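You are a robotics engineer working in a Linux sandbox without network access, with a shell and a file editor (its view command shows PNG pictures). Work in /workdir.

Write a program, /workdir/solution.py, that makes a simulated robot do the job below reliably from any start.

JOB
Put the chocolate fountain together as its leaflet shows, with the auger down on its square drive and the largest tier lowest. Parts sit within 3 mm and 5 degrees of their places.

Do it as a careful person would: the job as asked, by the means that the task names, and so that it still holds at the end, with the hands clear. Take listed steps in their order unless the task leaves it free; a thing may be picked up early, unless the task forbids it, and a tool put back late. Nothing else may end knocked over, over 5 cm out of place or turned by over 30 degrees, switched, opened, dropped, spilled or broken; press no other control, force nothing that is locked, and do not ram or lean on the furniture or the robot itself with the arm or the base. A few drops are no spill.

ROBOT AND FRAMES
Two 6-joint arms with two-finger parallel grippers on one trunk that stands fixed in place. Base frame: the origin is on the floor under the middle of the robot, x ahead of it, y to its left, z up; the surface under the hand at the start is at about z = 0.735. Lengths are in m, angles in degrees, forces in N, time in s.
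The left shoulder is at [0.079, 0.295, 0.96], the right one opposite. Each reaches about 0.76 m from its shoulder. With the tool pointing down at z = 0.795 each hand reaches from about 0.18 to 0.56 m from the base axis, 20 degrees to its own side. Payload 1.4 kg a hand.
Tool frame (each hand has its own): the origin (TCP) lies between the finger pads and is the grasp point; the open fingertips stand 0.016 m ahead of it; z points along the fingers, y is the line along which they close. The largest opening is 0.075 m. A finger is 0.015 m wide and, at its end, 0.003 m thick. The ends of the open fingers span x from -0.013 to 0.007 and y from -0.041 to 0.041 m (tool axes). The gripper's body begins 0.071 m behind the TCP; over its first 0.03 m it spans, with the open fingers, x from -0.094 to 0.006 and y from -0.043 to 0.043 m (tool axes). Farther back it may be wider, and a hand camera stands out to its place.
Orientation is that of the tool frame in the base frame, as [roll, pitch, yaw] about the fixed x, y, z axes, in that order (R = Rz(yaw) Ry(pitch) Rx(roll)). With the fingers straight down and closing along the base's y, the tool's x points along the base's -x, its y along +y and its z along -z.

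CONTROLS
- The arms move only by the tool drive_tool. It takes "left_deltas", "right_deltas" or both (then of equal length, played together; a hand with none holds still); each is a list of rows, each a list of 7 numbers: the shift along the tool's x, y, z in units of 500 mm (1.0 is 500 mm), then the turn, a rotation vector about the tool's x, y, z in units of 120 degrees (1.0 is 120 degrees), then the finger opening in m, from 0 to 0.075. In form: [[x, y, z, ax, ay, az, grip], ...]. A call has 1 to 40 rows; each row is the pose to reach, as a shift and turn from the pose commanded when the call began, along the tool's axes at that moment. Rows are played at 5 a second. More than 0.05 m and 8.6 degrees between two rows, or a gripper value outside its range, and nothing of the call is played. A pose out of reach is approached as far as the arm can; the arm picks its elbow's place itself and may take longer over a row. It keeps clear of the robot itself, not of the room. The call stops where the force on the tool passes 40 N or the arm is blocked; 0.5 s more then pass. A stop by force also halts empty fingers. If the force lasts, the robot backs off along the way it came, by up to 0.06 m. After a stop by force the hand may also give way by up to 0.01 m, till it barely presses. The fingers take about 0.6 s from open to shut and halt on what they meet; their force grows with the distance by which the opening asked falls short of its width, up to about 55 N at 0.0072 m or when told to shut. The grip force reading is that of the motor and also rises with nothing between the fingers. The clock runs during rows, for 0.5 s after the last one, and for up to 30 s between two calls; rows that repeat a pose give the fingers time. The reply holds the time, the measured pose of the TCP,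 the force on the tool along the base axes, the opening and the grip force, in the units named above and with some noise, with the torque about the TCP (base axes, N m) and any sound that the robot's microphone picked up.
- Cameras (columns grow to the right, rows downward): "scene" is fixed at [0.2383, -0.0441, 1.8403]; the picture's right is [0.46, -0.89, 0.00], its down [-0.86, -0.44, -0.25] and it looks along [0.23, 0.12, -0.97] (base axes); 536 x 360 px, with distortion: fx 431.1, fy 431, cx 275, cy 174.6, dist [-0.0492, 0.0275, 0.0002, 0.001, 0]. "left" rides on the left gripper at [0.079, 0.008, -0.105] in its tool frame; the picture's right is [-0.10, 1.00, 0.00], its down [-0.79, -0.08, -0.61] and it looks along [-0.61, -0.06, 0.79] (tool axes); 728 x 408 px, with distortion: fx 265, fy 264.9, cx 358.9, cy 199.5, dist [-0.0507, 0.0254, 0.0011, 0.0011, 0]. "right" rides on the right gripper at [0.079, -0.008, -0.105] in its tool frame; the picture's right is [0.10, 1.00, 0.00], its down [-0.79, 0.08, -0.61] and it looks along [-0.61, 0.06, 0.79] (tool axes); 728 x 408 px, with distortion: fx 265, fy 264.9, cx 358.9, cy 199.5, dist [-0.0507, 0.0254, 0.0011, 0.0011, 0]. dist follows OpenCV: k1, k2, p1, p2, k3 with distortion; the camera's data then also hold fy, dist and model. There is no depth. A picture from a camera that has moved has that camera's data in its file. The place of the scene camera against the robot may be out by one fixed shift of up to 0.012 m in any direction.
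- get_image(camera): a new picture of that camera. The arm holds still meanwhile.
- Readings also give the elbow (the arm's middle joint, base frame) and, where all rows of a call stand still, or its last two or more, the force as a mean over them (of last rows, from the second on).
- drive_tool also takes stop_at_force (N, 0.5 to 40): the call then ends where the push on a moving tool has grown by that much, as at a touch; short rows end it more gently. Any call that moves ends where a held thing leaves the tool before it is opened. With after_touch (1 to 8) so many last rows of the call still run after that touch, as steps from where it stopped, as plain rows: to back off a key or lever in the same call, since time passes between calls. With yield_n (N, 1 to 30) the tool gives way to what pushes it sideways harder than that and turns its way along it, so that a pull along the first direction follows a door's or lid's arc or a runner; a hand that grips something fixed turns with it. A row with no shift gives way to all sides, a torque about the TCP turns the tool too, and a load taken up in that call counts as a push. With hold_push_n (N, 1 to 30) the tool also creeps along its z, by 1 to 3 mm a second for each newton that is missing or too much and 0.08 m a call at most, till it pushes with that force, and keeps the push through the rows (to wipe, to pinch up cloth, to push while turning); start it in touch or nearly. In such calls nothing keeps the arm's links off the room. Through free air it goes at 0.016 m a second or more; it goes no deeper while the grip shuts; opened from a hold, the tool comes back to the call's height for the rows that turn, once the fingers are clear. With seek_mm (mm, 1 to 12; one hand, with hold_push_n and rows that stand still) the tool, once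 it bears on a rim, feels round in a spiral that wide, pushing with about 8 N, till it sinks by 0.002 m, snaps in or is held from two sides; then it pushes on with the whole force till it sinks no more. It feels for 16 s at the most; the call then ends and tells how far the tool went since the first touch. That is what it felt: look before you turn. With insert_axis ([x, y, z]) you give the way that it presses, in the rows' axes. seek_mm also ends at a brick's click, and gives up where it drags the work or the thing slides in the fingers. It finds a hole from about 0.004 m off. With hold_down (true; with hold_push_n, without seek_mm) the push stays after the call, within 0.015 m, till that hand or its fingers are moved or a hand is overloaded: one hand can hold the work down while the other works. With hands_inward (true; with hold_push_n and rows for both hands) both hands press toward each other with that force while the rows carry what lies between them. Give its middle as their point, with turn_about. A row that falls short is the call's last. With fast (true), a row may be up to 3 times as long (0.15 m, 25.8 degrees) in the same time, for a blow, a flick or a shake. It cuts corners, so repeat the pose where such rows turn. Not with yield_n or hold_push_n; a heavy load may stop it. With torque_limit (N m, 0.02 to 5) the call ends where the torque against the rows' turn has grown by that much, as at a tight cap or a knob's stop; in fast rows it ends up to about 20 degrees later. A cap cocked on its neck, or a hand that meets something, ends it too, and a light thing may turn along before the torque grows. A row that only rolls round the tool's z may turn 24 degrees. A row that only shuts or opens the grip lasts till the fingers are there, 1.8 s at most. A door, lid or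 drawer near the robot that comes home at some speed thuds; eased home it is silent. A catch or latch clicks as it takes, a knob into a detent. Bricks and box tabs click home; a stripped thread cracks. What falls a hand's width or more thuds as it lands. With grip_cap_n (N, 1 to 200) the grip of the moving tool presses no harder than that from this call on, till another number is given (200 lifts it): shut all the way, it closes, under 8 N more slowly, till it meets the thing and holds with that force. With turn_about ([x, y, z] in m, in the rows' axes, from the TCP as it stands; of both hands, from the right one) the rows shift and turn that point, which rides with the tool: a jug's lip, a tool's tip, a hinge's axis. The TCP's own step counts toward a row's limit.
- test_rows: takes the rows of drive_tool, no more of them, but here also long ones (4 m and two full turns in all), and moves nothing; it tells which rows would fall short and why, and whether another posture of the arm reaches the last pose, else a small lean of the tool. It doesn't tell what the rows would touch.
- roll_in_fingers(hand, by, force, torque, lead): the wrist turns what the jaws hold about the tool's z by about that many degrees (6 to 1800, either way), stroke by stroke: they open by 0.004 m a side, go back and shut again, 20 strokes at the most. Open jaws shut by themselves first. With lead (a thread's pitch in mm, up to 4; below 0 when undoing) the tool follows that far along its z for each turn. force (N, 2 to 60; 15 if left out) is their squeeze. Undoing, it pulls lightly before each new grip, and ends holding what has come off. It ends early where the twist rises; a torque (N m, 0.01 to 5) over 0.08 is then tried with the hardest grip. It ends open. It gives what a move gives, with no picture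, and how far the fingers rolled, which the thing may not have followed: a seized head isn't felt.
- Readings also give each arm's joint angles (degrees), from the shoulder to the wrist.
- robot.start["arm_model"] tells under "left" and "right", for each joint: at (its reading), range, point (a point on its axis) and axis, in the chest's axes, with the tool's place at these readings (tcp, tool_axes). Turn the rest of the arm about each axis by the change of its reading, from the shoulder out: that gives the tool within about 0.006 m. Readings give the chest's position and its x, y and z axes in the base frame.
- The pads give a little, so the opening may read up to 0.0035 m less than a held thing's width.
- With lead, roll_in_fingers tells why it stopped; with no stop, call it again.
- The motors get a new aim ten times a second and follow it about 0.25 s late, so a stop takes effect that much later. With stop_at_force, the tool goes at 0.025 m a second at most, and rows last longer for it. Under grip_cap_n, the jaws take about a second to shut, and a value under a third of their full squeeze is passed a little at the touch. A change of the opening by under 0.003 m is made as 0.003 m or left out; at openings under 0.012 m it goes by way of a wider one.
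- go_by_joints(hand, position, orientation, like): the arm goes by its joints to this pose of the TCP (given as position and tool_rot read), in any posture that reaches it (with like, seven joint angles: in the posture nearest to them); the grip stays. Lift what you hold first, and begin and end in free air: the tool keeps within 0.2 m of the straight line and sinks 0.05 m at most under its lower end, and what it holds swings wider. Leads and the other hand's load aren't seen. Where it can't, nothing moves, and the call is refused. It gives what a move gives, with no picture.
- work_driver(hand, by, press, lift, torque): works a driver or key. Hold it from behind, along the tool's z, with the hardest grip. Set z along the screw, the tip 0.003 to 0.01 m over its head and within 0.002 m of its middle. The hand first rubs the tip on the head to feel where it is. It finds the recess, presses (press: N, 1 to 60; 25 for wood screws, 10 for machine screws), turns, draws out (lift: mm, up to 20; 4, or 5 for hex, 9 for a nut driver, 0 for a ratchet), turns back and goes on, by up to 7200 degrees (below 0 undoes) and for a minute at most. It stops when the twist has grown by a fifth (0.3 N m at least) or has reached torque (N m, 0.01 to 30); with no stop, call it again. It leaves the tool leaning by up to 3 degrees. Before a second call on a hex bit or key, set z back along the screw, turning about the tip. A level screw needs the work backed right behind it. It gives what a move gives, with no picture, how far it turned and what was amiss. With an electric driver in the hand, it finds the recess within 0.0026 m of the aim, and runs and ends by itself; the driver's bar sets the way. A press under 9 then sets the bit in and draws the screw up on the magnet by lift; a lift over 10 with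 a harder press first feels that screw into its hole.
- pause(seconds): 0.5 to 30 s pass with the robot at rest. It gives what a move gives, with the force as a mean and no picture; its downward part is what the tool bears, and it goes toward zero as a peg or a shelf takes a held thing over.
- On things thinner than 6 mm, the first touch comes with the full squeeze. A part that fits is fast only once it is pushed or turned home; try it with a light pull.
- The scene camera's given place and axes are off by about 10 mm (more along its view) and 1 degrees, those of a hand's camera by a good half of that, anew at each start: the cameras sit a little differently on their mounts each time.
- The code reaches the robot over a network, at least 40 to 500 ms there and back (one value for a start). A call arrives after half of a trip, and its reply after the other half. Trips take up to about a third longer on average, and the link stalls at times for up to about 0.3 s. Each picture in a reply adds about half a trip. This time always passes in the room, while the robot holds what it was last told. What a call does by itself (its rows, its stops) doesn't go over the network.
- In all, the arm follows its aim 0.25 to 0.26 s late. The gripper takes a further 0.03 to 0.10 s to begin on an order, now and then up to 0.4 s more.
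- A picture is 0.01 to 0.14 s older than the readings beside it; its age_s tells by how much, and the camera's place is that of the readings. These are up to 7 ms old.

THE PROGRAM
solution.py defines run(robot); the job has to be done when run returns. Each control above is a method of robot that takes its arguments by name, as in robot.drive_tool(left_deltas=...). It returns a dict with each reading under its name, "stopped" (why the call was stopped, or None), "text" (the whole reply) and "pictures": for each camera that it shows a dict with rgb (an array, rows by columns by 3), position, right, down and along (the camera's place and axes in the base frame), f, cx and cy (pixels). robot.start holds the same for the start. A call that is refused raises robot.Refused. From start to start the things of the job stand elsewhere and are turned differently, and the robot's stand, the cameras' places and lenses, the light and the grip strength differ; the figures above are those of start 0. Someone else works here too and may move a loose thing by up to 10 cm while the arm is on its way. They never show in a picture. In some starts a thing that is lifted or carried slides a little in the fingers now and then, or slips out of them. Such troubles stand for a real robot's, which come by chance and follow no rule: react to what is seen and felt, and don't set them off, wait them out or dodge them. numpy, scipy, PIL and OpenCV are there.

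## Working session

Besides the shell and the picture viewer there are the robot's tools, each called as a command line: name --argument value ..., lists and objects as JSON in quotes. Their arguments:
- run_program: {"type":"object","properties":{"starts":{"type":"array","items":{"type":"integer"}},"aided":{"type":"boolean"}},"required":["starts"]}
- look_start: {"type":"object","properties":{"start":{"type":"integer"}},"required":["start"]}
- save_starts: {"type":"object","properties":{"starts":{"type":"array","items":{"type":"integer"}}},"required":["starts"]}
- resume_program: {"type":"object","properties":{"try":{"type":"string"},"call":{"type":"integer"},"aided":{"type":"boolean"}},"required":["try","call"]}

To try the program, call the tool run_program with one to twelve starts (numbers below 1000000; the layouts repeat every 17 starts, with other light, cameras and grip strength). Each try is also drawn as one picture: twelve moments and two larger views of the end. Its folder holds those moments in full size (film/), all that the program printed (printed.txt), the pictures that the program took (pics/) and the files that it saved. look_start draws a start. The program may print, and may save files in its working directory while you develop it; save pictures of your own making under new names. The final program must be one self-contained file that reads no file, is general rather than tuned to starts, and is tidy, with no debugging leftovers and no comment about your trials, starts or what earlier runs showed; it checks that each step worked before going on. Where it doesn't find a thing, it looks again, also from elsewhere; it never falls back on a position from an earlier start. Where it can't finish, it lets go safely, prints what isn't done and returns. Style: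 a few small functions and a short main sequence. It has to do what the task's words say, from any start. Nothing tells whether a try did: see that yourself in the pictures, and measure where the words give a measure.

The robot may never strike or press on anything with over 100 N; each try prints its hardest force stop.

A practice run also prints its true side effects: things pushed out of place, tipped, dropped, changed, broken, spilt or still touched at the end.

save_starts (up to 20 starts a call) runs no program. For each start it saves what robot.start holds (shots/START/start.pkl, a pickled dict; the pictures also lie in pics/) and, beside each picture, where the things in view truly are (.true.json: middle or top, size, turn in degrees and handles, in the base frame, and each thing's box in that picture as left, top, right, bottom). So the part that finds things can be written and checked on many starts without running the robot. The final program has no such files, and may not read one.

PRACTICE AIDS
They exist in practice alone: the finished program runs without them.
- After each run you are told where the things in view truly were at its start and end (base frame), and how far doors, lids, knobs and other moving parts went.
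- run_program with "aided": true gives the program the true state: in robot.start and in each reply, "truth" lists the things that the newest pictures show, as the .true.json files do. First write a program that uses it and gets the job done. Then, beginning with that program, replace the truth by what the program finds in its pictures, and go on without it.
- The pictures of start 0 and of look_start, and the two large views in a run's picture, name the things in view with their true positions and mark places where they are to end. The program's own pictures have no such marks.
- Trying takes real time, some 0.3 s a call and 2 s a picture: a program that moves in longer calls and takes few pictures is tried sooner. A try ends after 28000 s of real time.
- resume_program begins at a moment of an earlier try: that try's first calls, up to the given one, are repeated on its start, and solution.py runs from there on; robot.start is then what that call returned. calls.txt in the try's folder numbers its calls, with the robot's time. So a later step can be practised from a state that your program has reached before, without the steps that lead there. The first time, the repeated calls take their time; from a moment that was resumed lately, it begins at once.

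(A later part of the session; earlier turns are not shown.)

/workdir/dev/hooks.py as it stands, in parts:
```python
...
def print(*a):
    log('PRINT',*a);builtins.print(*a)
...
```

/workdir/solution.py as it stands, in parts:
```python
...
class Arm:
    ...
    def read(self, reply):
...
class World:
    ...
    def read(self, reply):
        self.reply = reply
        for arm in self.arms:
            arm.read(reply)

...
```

View /workdir/tmp/tips.png

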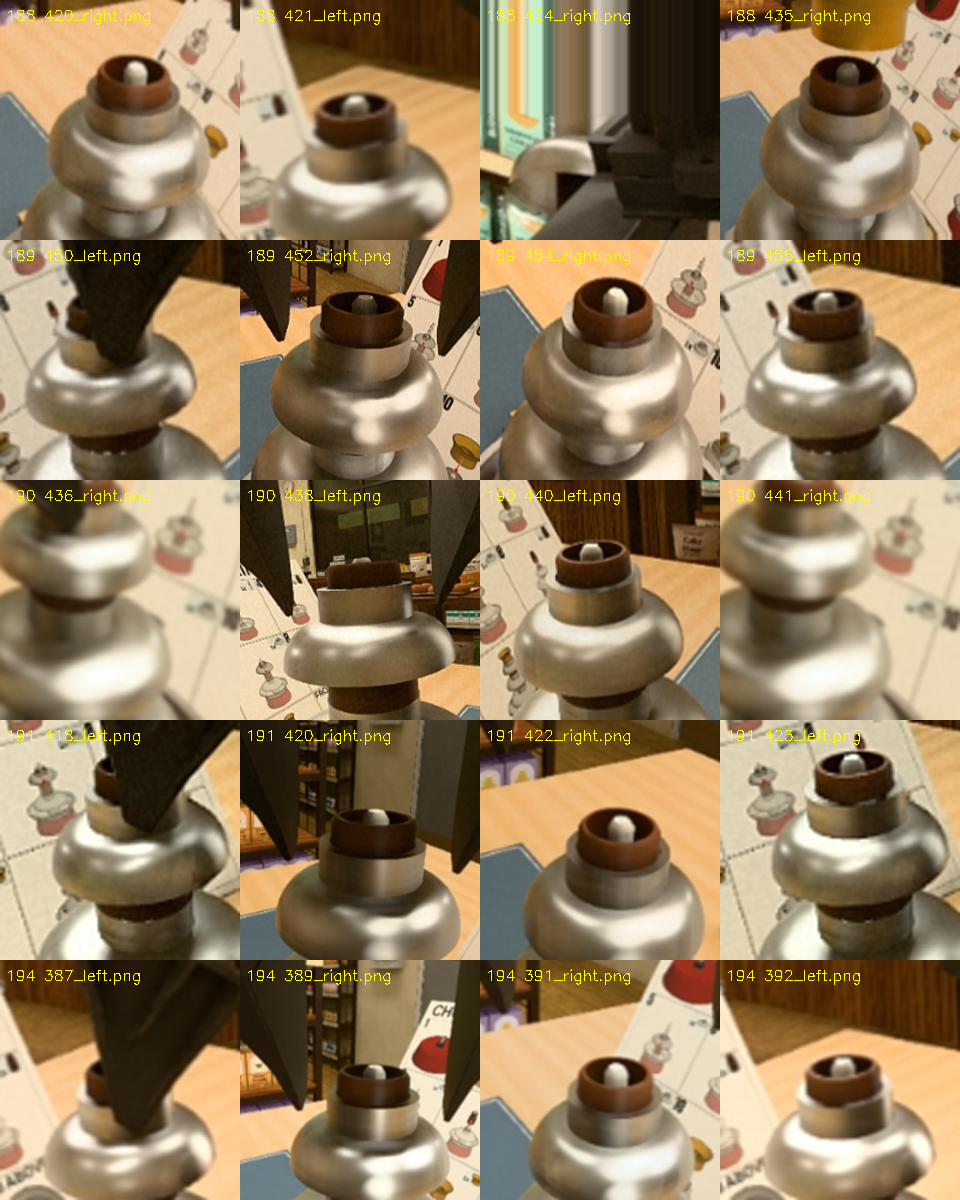

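run_program --starts '[200,201,202,203,204,207,208,214,217,218,219,220]' --aided false

```text
start 200: the program ran to its end; ended at 882 s after 420 calls; force stops 0; side effects: none; picture: runs/034_start200/film.png
truly, at the start (base frame, m): fountain base middle [0.431, -0.008, 0.787], turned -90.0 degrees; tower tube middle [0.241, 0.019, 0.777], turned -55.0 degrees; basin middle [0.441, 0.349, 0.763], turned 9.0 degrees; tower tube middle [0.411, 0.139, 0.777], turned 75.0 degrees; auger middle [0.462, 0.116, 0.833], turned -90.0 degrees; medium tier middle [0.283, -0.217, 0.763], turned 64.0 degrees; large tier middle [0.461, -0.363, 0.763], turned -81.0 degrees; tower tube middle [0.271, 0.109, 0.777], turned 151.0 degrees; crown middle [0.293, -0.065, 0.759], turned 161.0 degrees; small tier middle [0.253, -0.397, 0.761], turned -8.0 degrees; fountain board middle [0.371, -0.008, 0.753], turned -90.0 degrees; fountain leaflet middle [0.663, 0.001, 0.868], turned -87.0 degrees
truly, at the end (base frame, m): fountain base middle [0.431, -0.008, 0.787], turned -90.0 degrees; basin middle [0.431, -0.008, 0.813], turned -61.0 degrees; tower tube middle [0.432, -0.007, 0.949], turned 56.0 degrees; auger middle [0.431, -0.008, 0.895], turned -91.0 degrees; medium tier middle [0.432, -0.007, 0.903], turned 14.0 degrees; large tier middle [0.431, -0.008, 0.853], turned -67.0 degrees; tower tube middle [0.432, -0.007, 0.899], turned -146.0 degrees; crown middle [0.432, -0.007, 0.981], turned 105.0 degrees; small tier middle [0.432, -0.008, 0.953], turned 146.0 degrees
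The fountain is complete.

start 201: the program ran to its end; ended at 968 s after 410 calls; force stops 0; side effects: none; picture: runs/034_start201/film.png
truly, at the start (base frame, m): fountain base middle [0.384, 0.014, 0.787], turned -90.0 degrees; tower tube middle [0.251, 0.391, 0.777], turned 165.0 degrees; basin middle [0.443, 0.342, 0.763], turned -177.0 degrees; tower tube middle [0.263, 0.012, 0.777], turned -116.0 degrees; auger middle [0.414, 0.139, 0.833], turned -90.0 degrees; medium tier middle [0.234, -0.161, 0.763], turned -27.0 degrees; large tier middle [0.476, -0.281, 0.763], turned -94.0 degrees; tower tube middle [0.202, 0.132, 0.777], turned 65.0 degrees; crown middle [0.418, -0.126, 0.759], turned -90.0 degrees; small tier middle [0.26, -0.356, 0.763], turned 124.0 degrees; fountain board middle [0.324, 0.015, 0.753], turned -90.0 degrees; fountain leaflet middle [0.644, 0.065, 0.868], turned -90.0 degrees
truly, at the end (base frame, m): fountain base middle [0.384, 0.015, 0.787], turned -90.0 degrees; tower tube middle [0.383, 0.015, 0.949], turned 12.0 degrees; basin middle [0.383, 0.014, 0.813], turned 113.0 degrees; medium tier middle [0.383, 0.015, 0.903], turned -84.0 degrees; large tier middle [0.383, 0.015, 0.853], turned -88.0 degrees; tower tube middle [0.383, 0.014, 0.899], turned -46.0 degrees; crown middle [0.384, 0.015, 0.981], turned -75.0 degrees; small tier middle [0.383, 0.016, 0.953], turned -107.0 degrees
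The fountain is complete.

start 202: the program ran to its end; ended at 774 s after 393 calls; force stops 0; side effects: none; picture: runs/034_start202/film.png
truly, at the start (base frame, m): fountain base middle [0.485, -0.025, 0.787], turned -90.0 degrees; tower tube middle [0.46, 0.093, 0.777], turned -46.0 degrees; basin middle [0.552, 0.301, 0.763], turned -93.0 degrees; tower tube middle [0.288, 0.035, 0.777], turned 69.0 degrees; auger middle [0.515, 0.1, 0.833], turned -90.0 degrees; medium tier middle [0.333, -0.248, 0.763], turned 127.0 degrees; large tier middle [0.563, -0.34, 0.763], turned 91.0 degrees; tower tube middle [0.296, 0.182, 0.777], turned -126.0 degrees; crown middle [0.49, -0.177, 0.759], turned -79.0 degrees; small tier middle [0.352, -0.081, 0.763], turned -92.0 degrees; fountain board middle [0.425, -0.025, 0.753], turned -90.0 degrees
truly, at the end (base frame, m): fountain base middle [0.485, -0.025, 0.787], turned -90.0 degrees; tower tube middle [0.486, -0.025, 0.949], turned -38.0 degrees; basin middle [0.485, -0.025, 0.813], turned -143.0 degrees; tower tube middle [0.485, -0.025, 0.899], turned 24.0 degrees; auger middle [0.485, -0.025, 0.895], turned -90.0 degrees; medium tier middle [0.485, -0.024, 0.903], turned 85.0 degrees; large tier middle [0.484, -0.024, 0.853], turned 84.0 degrees; crown middle [0.486, -0.025, 0.981], turned -59.0 degrees; small tier middle [0.486, -0.025, 0.953], turned -101.0 degrees
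The fountain is complete.

start 203: the program ran to its end; ended at 807 s after 402 calls; force stops 0; side effects: none; picture: runs/034_start203/film.png
truly, at the start (base frame, m): fountain base middle [0.491, -0.133, 0.787], turned -178.0 degrees; tower tube middle [0.205, 0.318, 0.756], turned 176.0 degrees; basin middle [0.527, 0.224, 0.763], turned -38.0 degrees; tower tube middle [0.355, -0.191, 0.777], turned 18.0 degrees; auger middle [0.515, 0.0, 0.833], turned -90.0 degrees; medium tier middle [0.347, -0.324, 0.763], turned -155.0 degrees; large tier middle [0.517, -0.382, 0.763], turned 102.0 degrees; tower tube middle [0.468, 0.023, 0.777], turned 174.0 degrees; crown middle [0.52, -0.265, 0.759], turned -90.0 degrees; small tier middle [0.365, -0.52, 0.76], turned 120.0 degrees; fountain board middle [0.425, -0.125, 0.753], turned -90.0 degrees
truly, at the end (base frame, m): fountain base middle [0.491, -0.133, 0.787], turned -178.0 degrees; tower tube middle [0.491, -0.132, 0.949], turned -81.0 degrees; basin middle [0.491, -0.132, 0.813], turned -87.0 degrees; tower tube middle [0.491, -0.132, 0.899], turned 1.0 degrees; medium tier middle [0.491, -0.133, 0.903], turned -58.0 degrees; large tier middle [0.491, -0.132, 0.853], turned 123.0 degrees; crown middle [0.491, -0.132, 0.981], turned -117.0 degrees; small tier middle [0.492, -0.132, 0.953], turned -171.0 degrees
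The fountain is complete.

start 204: the program ran to its end; ended at 783 s after 388 calls; force stops 0; side effects: none; picture: runs/034_start204/film.png
truly, at the start (base frame, m): fountain base middle [0.53, 0.081, 0.787], turned -91.0 degrees; tower tube middle [0.489, 0.283, 0.777], turned -163.0 degrees; basin middle [0.571, 0.432, 0.763], turned 11.0 degrees; tower tube middle [0.564, 0.289, 0.777], turned 94.0 degrees; auger middle [0.562, 0.205, 0.833], turned -91.0 degrees; medium tier middle [0.363, 0.029, 0.763], turned 93.0 degrees; large tier middle [0.563, -0.281, 0.763], turned 157.0 degrees; tower tube middle [0.416, 0.204, 0.777], turned -156.0 degrees; crown middle [0.399, -0.199, 0.759], turned -15.0 degrees; small tier middle [0.374, -0.295, 0.763], turned 19.0 degrees; fountain board middle [0.47, 0.082, 0.753], turned -91.0 degrees
truly, at the end (base frame, m): fountain base middle [0.53, 0.081, 0.787], turned -91.0 degrees; tower tube middle [0.531, 0.081, 0.899], turned 173.0 degrees; basin middle [0.53, 0.081, 0.813], turned -70.0 degrees; auger middle [0.53, 0.081, 0.895], turned -91.0 degrees; medium tier middle [0.531, 0.081, 0.903], turned 117.0 degrees; large tier middle [0.531, 0.081, 0.853], turned 163.0 degrees; tower tube middle [0.53, 0.081, 0.949], turned -162.0 degrees; crown middle [0.53, 0.082, 0.981], turned 28.0 degrees; small tier middle [0.531, 0.081, 0.953], turned 12.0 degrees
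The fountain is complete.

start 207: the program ran to its end; ended at 962 s after 430 calls; force stops 0; side effects: none; picture: runs/034_start207/film.png
truly, at the start (base frame, m): fountain base middle [0.385, 0.025, 0.787], turned -90.0 degrees; tower tube middle [0.428, 0.211, 0.777], turned -169.0 degrees; basin middle [0.435, 0.369, 0.763], turned 135.0 degrees; tower tube middle [0.261, 0.471, 0.755], turned -12.0 degrees; auger middle [0.415, 0.15, 0.833], turned -90.0 degrees; medium tier middle [0.275, -0.145, 0.763], turned -90.0 degrees; large tier middle [0.435, -0.274, 0.763], turned 89.0 degrees; tower tube middle [0.347, 0.144, 0.777], turned 56.0 degrees; crown middle [0.255, 0.032, 0.759], turned -128.0 degrees; small tier middle [0.253, -0.295, 0.763], turned -54.0 degrees; fountain board middle [0.325, 0.025, 0.753], turned -90.0 degrees; fountain leaflet middle [0.641, -0.033, 0.868], turned -83.0 degrees
truly, at the end (base frame, m): fountain base middle [0.385, 0.025, 0.787], turned -90.0 degrees; tower tube middle [0.384, 0.025, 0.949], turned 172.0 degrees; basin middle [0.386, 0.026, 0.813], turned 75.0 degrees; tower tube middle [0.384, 0.025, 0.899], turned -129.0 degrees; auger middle [0.385, 0.025, 0.895], turned -91.0 degrees; medium tier middle [0.384, 0.025, 0.903], turned -146.0 degrees; large tier middle [0.385, 0.025, 0.853], turned 114.0 degrees; crown middle [0.384, 0.025, 0.981], turned -25.0 degrees; small tier middle [0.385, 0.025, 0.953], turned -10.0 degrees
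The fountain is complete.

start 208: the program ran to its end; ended at 802 s after 422 calls; force stops 0; side effects: none; picture: runs/034_start208/film.png
truly, at the start (base frame, m): fountain base middle [0.358, 0.018, 0.787], turned 176.0 degrees; tower tube middle [0.234, 0.336, 0.777], turned -16.0 degrees; basin middle [0.372, 0.354, 0.763], turned -79.0 degrees; tower tube middle [0.413, 0.193, 0.777], turned -22.0 degrees; auger middle [0.409, 0.131, 0.833], turned -90.0 degrees; medium tier middle [0.267, -0.163, 0.763], turned -90.0 degrees; large tier middle [0.396, -0.269, 0.763], turned -90.0 degrees; tower tube middle [0.192, 0.199, 0.777], turned -157.0 degrees; crown middle [0.393, -0.145, 0.759], turned 95.0 degrees; small tier middle [0.254, -0.354, 0.763], turned -157.0 degrees; fountain board middle [0.318, 0.006, 0.753], turned -90.0 degrees; fountain leaflet middle [0.642, -0.083, 0.868], turned -103.0 degrees
truly, at the end (base frame, m): fountain base middle [0.358, 0.018, 0.787], turned 176.0 degrees; basin middle [0.358, 0.018, 0.813], turned -99.0 degrees; tower tube middle [0.358, 0.018, 0.949], turned -23.0 degrees; medium tier middle [0.359, 0.018, 0.903], turned -128.0 degrees; large tier middle [0.358, 0.018, 0.853], turned -100.0 degrees; tower tube middle [0.358, 0.018, 0.899], turned -98.0 degrees; crown middle [0.358, 0.018, 0.981], turned 123.0 degrees; small tier middle [0.359, 0.018, 0.953], turned -9.0 degrees
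middle tube: the fingers missed it
The fountain is complete.

start 214: the program ran to its end; ended at 852 s after 457 calls; force stops 0; side effects: none; picture: runs/034_start214/film.png
truly, at the start (base frame, m): fountain base middle [0.483, -0.025, 0.787], turned -89.0 degrees; tower tube middle [0.272, 0.401, 0.756], turned -172.0 degrees; basin middle [0.435, 0.295, 0.763], turned 74.0 degrees; tower tube middle [0.338, 0.081, 0.777], turned -89.0 degrees; auger middle [0.512, 0.1, 0.833], turned -89.0 degrees; medium tier middle [0.375, -0.196, 0.763], turned -89.0 degrees; large tier middle [0.502, -0.362, 0.763], turned 128.0 degrees; tower tube middle [0.438, 0.101, 0.777], turned -149.0 degrees; crown middle [0.296, -0.002, 0.759], turned -74.0 degrees; small tier middle [0.536, -0.17, 0.763], turned 141.0 degrees; fountain board middle [0.423, -0.026, 0.753], turned -89.0 degrees
truly, at the end (base frame, m): fountain base middle [0.483, -0.025, 0.787], turned -89.0 degrees; tower tube middle [0.483, -0.025, 0.899], turned 117.0 degrees; basin middle [0.484, -0.025, 0.813], turned 14.0 degrees; medium tier middle [0.483, -0.025, 0.903], turned -85.0 degrees; large tier middle [0.483, -0.025, 0.853], turned 139.0 degrees; tower tube middle [0.484, -0.025, 0.949], turned -149.0 degrees; crown middle [0.484, -0.025, 0.981], turned -129.0 degrees; small tier middle [0.484, -0.025, 0.953], turned 155.0 degrees
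basin: it slipped out of the fingers
medium tier: it slipped out of the fingers
The fountain is complete.

start 217: the program ran to its end; ended at 891 s after 443 calls; force stops 0; side effects: none; picture: runs/034_start217/film.png
truly, at the start (base frame, m): fountain base middle [0.431, -0.008, 0.787], turned -90.0 degrees; tower tube middle [0.241, 0.019, 0.777], turned -55.0 degrees; basin middle [0.441, 0.349, 0.763], turned 9.0 degrees; tower tube middle [0.411, 0.139, 0.777], turned 75.0 degrees; auger middle [0.462, 0.116, 0.833], turned -90.0 degrees; medium tier middle [0.283, -0.217, 0.763], turned 64.0 degrees; large tier middle [0.461, -0.363, 0.763], turned -81.0 degrees; tower tube middle [0.271, 0.109, 0.777], turned 151.0 degrees; crown middle [0.293, -0.065, 0.759], turned 161.0 degrees; small tier middle [0.253, -0.397, 0.761], turned -8.0 degrees; fountain board middle [0.371, -0.008, 0.753], turned -90.0 degrees; fountain leaflet middle [0.663, 0.001, 0.868], turned -87.0 degrees
truly, at the end (base frame, m): fountain base middle [0.431, -0.008, 0.787], turned -90.0 degrees; basin middle [0.431, -0.008, 0.813], turned -63.0 degrees; tower tube middle [0.432, -0.009, 0.949], turned 58.0 degrees; auger middle [0.431, -0.009, 0.895], turned -90.0 degrees; medium tier middle [0.431, -0.008, 0.903], turned 19.0 degrees; large tier middle [0.431, -0.008, 0.853], turned -70.0 degrees; tower tube middle [0.432, -0.008, 0.899], turned -151.0 degrees; crown middle [0.433, -0.009, 0.981], turned 108.0 degrees; small tier middle [0.433, -0.009, 0.953], turned 147.0 degrees
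small tier: it is no longer where it was
small tier: it or the base isn't to be seen
The fountain is complete.

start 218: the program ran to its end; ended at 718 s after 390 calls; force stops 0; side effects: none; picture: runs/034_start218/film.png
truly, at the start (base frame, m): fountain base middle [0.384, 0.014, 0.787], turned -90.0 degrees; tower tube middle [0.251, 0.391, 0.777], turned 165.0 degrees; basin middle [0.443, 0.342, 0.763], turned -177.0 degrees; tower tube middle [0.263, 0.012, 0.777], turned -116.0 degrees; auger middle [0.414, 0.139, 0.833], turned -90.0 degrees; medium tier middle [0.234, -0.161, 0.763], turned -27.0 degrees; large tier middle [0.476, -0.281, 0.763], turned -94.0 degrees; tower tube middle [0.202, 0.132, 0.777], turned 65.0 degrees; crown middle [0.418, -0.126, 0.759], turned -90.0 degrees; small tier middle [0.26, -0.356, 0.763], turned 124.0 degrees; fountain board middle [0.324, 0.015, 0.753], turned -90.0 degrees; fountain leaflet middle [0.644, 0.065, 0.868], turned -90.0 degrees
truly, at the end (base frame, m): fountain base middle [0.384, 0.014, 0.787], turned -90.0 degrees; tower tube middle [0.383, 0.014, 0.949], turned 18.0 degrees; basin middle [0.383, 0.014, 0.813], turned 112.0 degrees; medium tier middle [0.383, 0.013, 0.903], turned -82.0 degrees; large tier middle [0.383, 0.015, 0.853], turned -90.0 degrees; tower tube middle [0.383, 0.014, 0.899], turned -52.0 degrees; crown middle [0.383, 0.014, 0.981], turned -81.0 degrees; small tier middle [0.383, 0.014, 0.953], turned -113.0 degrees
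The fountain is complete.

start 219: the program ran to its end; ended at 1333 s after 516 calls; force stops 0; side effects: none; picture: runs/034_start219/film.png
truly, at the start (base frame, m): fountain base middle [0.485, -0.025, 0.787], turned -90.0 degrees; tower tube middle [0.46, 0.093, 0.777], turned -46.0 degrees; basin middle [0.552, 0.301, 0.763], turned -93.0 degrees; tower tube middle [0.288, 0.035, 0.777], turned 69.0 degrees; auger middle [0.515, 0.1, 0.833], turned -90.0 degrees; medium tier middle [0.333, -0.248, 0.763], turned 127.0 degrees; large tier middle [0.563, -0.34, 0.763], turned 91.0 degrees; tower tube middle [0.296, 0.182, 0.777], turned -126.0 degrees; crown middle [0.49, -0.177, 0.759], turned -79.0 degrees; small tier middle [0.352, -0.081, 0.763], turned -92.0 degrees; fountain board middle [0.425, -0.025, 0.753], turned -90.0 degrees
truly, at the end (base frame, m): fountain base middle [0.485, -0.025, 0.787], turned -90.0 degrees; tower tube middle [0.46, 0.093, 0.777], turned -46.0 degrees; basin middle [0.485, -0.025, 0.813], turned -163.0 degrees; tower tube middle [0.485, -0.026, 0.849], turned 53.0 degrees; auger middle [0.485, -0.025, 0.895], turned -91.0 degrees; medium tier middle [0.333, -0.248, 0.763], turned 127.0 degrees; large tier middle [0.563, -0.34, 0.763], turned 91.0 degrees; tower tube middle [0.296, 0.182, 0.777], turned -126.0 degrees; crown middle [0.49, -0.177, 0.759], turned -79.0 degrees; small tier middle [0.352, -0.081, 0.763], turned -92.0 degrees
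large tier: it or the base isn't to be seen
large tier: it or the base isn't to be seen
large tier: it or the base isn't to be seen
large tier: it or the base isn't to be seen
large tier: it or the base isn't to be seen
large tier: it or the base isn't to be seen
large tier: it or the base isn't to be seen
large tier: it or the base isn't to be seen
large tier: it or the base isn't to be seen
large tier: it or the base isn't to be seen
large tier: it or the base isn't to be seen
large tier: it or the base isn't to be seen
large tier: it or the base isn't to be seen
large tier: it or the base isn't to be seen
large tier: it or the base isn't to be seen
large tier: it or the base isn't to be seen
large tier: it or the base isn't to be seen
Not done: large tier, middle tube, medium tier, upper tube, small tier, crown

start 220: the program ran to its end; ended at 852 s after 401 calls; force stops 0; side effects: none; picture: runs/034_start220/film.png
truly, at the start (base frame, m): fountain base middle [0.491, -0.133, 0.787], turned -178.0 degrees; tower tube middle [0.205, 0.318, 0.756], turned 176.0 degrees; basin middle [0.527, 0.224, 0.763], turned -38.0 degrees; tower tube middle [0.355, -0.191, 0.777], turned 18.0 degrees; auger middle [0.515, 0.0, 0.833], turned -90.0 degrees; medium tier middle [0.347, -0.324, 0.763], turned -155.0 degrees; large tier middle [0.517, -0.382, 0.763], turned 102.0 degrees; tower tube middle [0.468, 0.023, 0.777], turned 174.0 degrees; crown middle [0.52, -0.265, 0.759], turned -90.0 degrees; small tier middle [0.365, -0.52, 0.76], turned 120.0 degrees; fountain board middle [0.425, -0.125, 0.753], turned -90.0 degrees; fountain leaflet middle [0.726, -0.146, 0.868], turned -87.0 degrees
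truly, at the end (base frame, m): fountain base middle [0.491, -0.133, 0.787], turned -178.0 degrees; tower tube middle [0.491, -0.133, 0.949], turned -82.0 degrees; basin middle [0.491, -0.132, 0.813], turned -87.0 degrees; tower tube middle [0.491, -0.133, 0.899], turned 8.0 degrees; auger middle [0.491, -0.133, 0.895], turned -88.0 degrees; medium tier middle [0.491, -0.133, 0.903], turned -57.0 degrees; large tier middle [0.491, -0.132, 0.853], turned 71.0 degrees; crown middle [0.491, -0.133, 0.981], turned -127.0 degrees; small tier middle [0.491, -0.133, 0.953], turned -169.0 degrees
The fountain is complete.
```

```bash
cd /workdir && cmp solution.py bak/final033.py && grep -n "#" solution.py | cut -c1-140; grep -n -i "truth\|open(\|pickle\|imwrite\|debug\|trial\|print(" solution.py; head -22 solution.py; python3 - <<'E'
import ast,re
s=open('solution.py').read();t=ast.parse(s)
names=[n.name for n in ast.walk(t) if isinstance(n,(ast.FunctionDef,ast.ClassDef))]+[x.id for n in t.body if isinstance(n,ast.Assign) for x in ast.walk(n.targets[0]) if isinstance(x,ast.Name)]+[a.asname or a.name for n in t.body if isinstance(n,(ast.Import,ast.ImportFrom)) for a in n.names]
print('unused',[n for n in names if len(re.findall(r'\b%s\b'%n,s))<2])
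print(sorted(((n.end_lineno-n.lineno+1,n.name) for n in ast.walk(t) if isinstance(n,ast.FunctionDef)),reverse=True)[:6])
E
```

```text
24:# ---------------------------------------------------------------- geometry
182:# ---------------------------------------------------------------- what is known
395:# ---------------------------------------------------------------- seeing
397:# Colours as ranges of warmth, log(r / b), of tint, log(r b / g g), of brightness and, at need, of log(r / g).
621:# ---------------------------------------------------------------- the robot and its table
623:# The parts in the leaflet's order, each with the height of its foot in the fountain (mm) and its weight.
864:# ---------------------------------------------------------------- moving
866:# What each arm's controller keeps out of, going by its own readings.
1035:# ---------------------------------------------------------------- planning grips
1037:# Where a part can be pinched: height on its axis and width there. The first place serves for mounting it.
1040:# How far above its seat a part meets the boss, drive or spigot that centres it.
1042:# The height of a tube's foot in the fountain at which its bore meets the auger's flight.
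1168:# ---------------------------------------------------------------- the job
1469:        print(f"{title}: {trouble}")
1491:        print("Not done: taking the hands clear")
1493:    print("Not done: " + ", ".join(missing) if missing else "The fountain is complete.")
"""Puts the chocolate fountain together with two arms, guided by the hand cameras.

A Kalman filter holds the errors of both arms and cameras and the poses of all parts. Every
picture updates it by fitting the known outlines to the edges that the picture shows.
"""
from itertools import product

import cv2
import numpy as np
from numpy.linalg import inv, norm
from scipy.linalg import block_diag
from scipy.ndimage import map_coordinates, maximum_filter
from scipy.spatial import ConvexHull, KDTree
from scipy.spatial.transform import Rotation

MM, DEG = 1e-3, np.pi / 180
UP = np.array([0, 0, 1.0])
TABLE, BOARD = 0.735, 0.747
MAT = np.array([0.1566, 0.3717])
OPEN = 0.075
RANDOM = np.random.default_rng(0)

unused []
[(29, 'fit'), (26, 'pick'), (25, 'descend'), (22, 'tumbled'), (21, 'travel'), (21, 'drive')]
```

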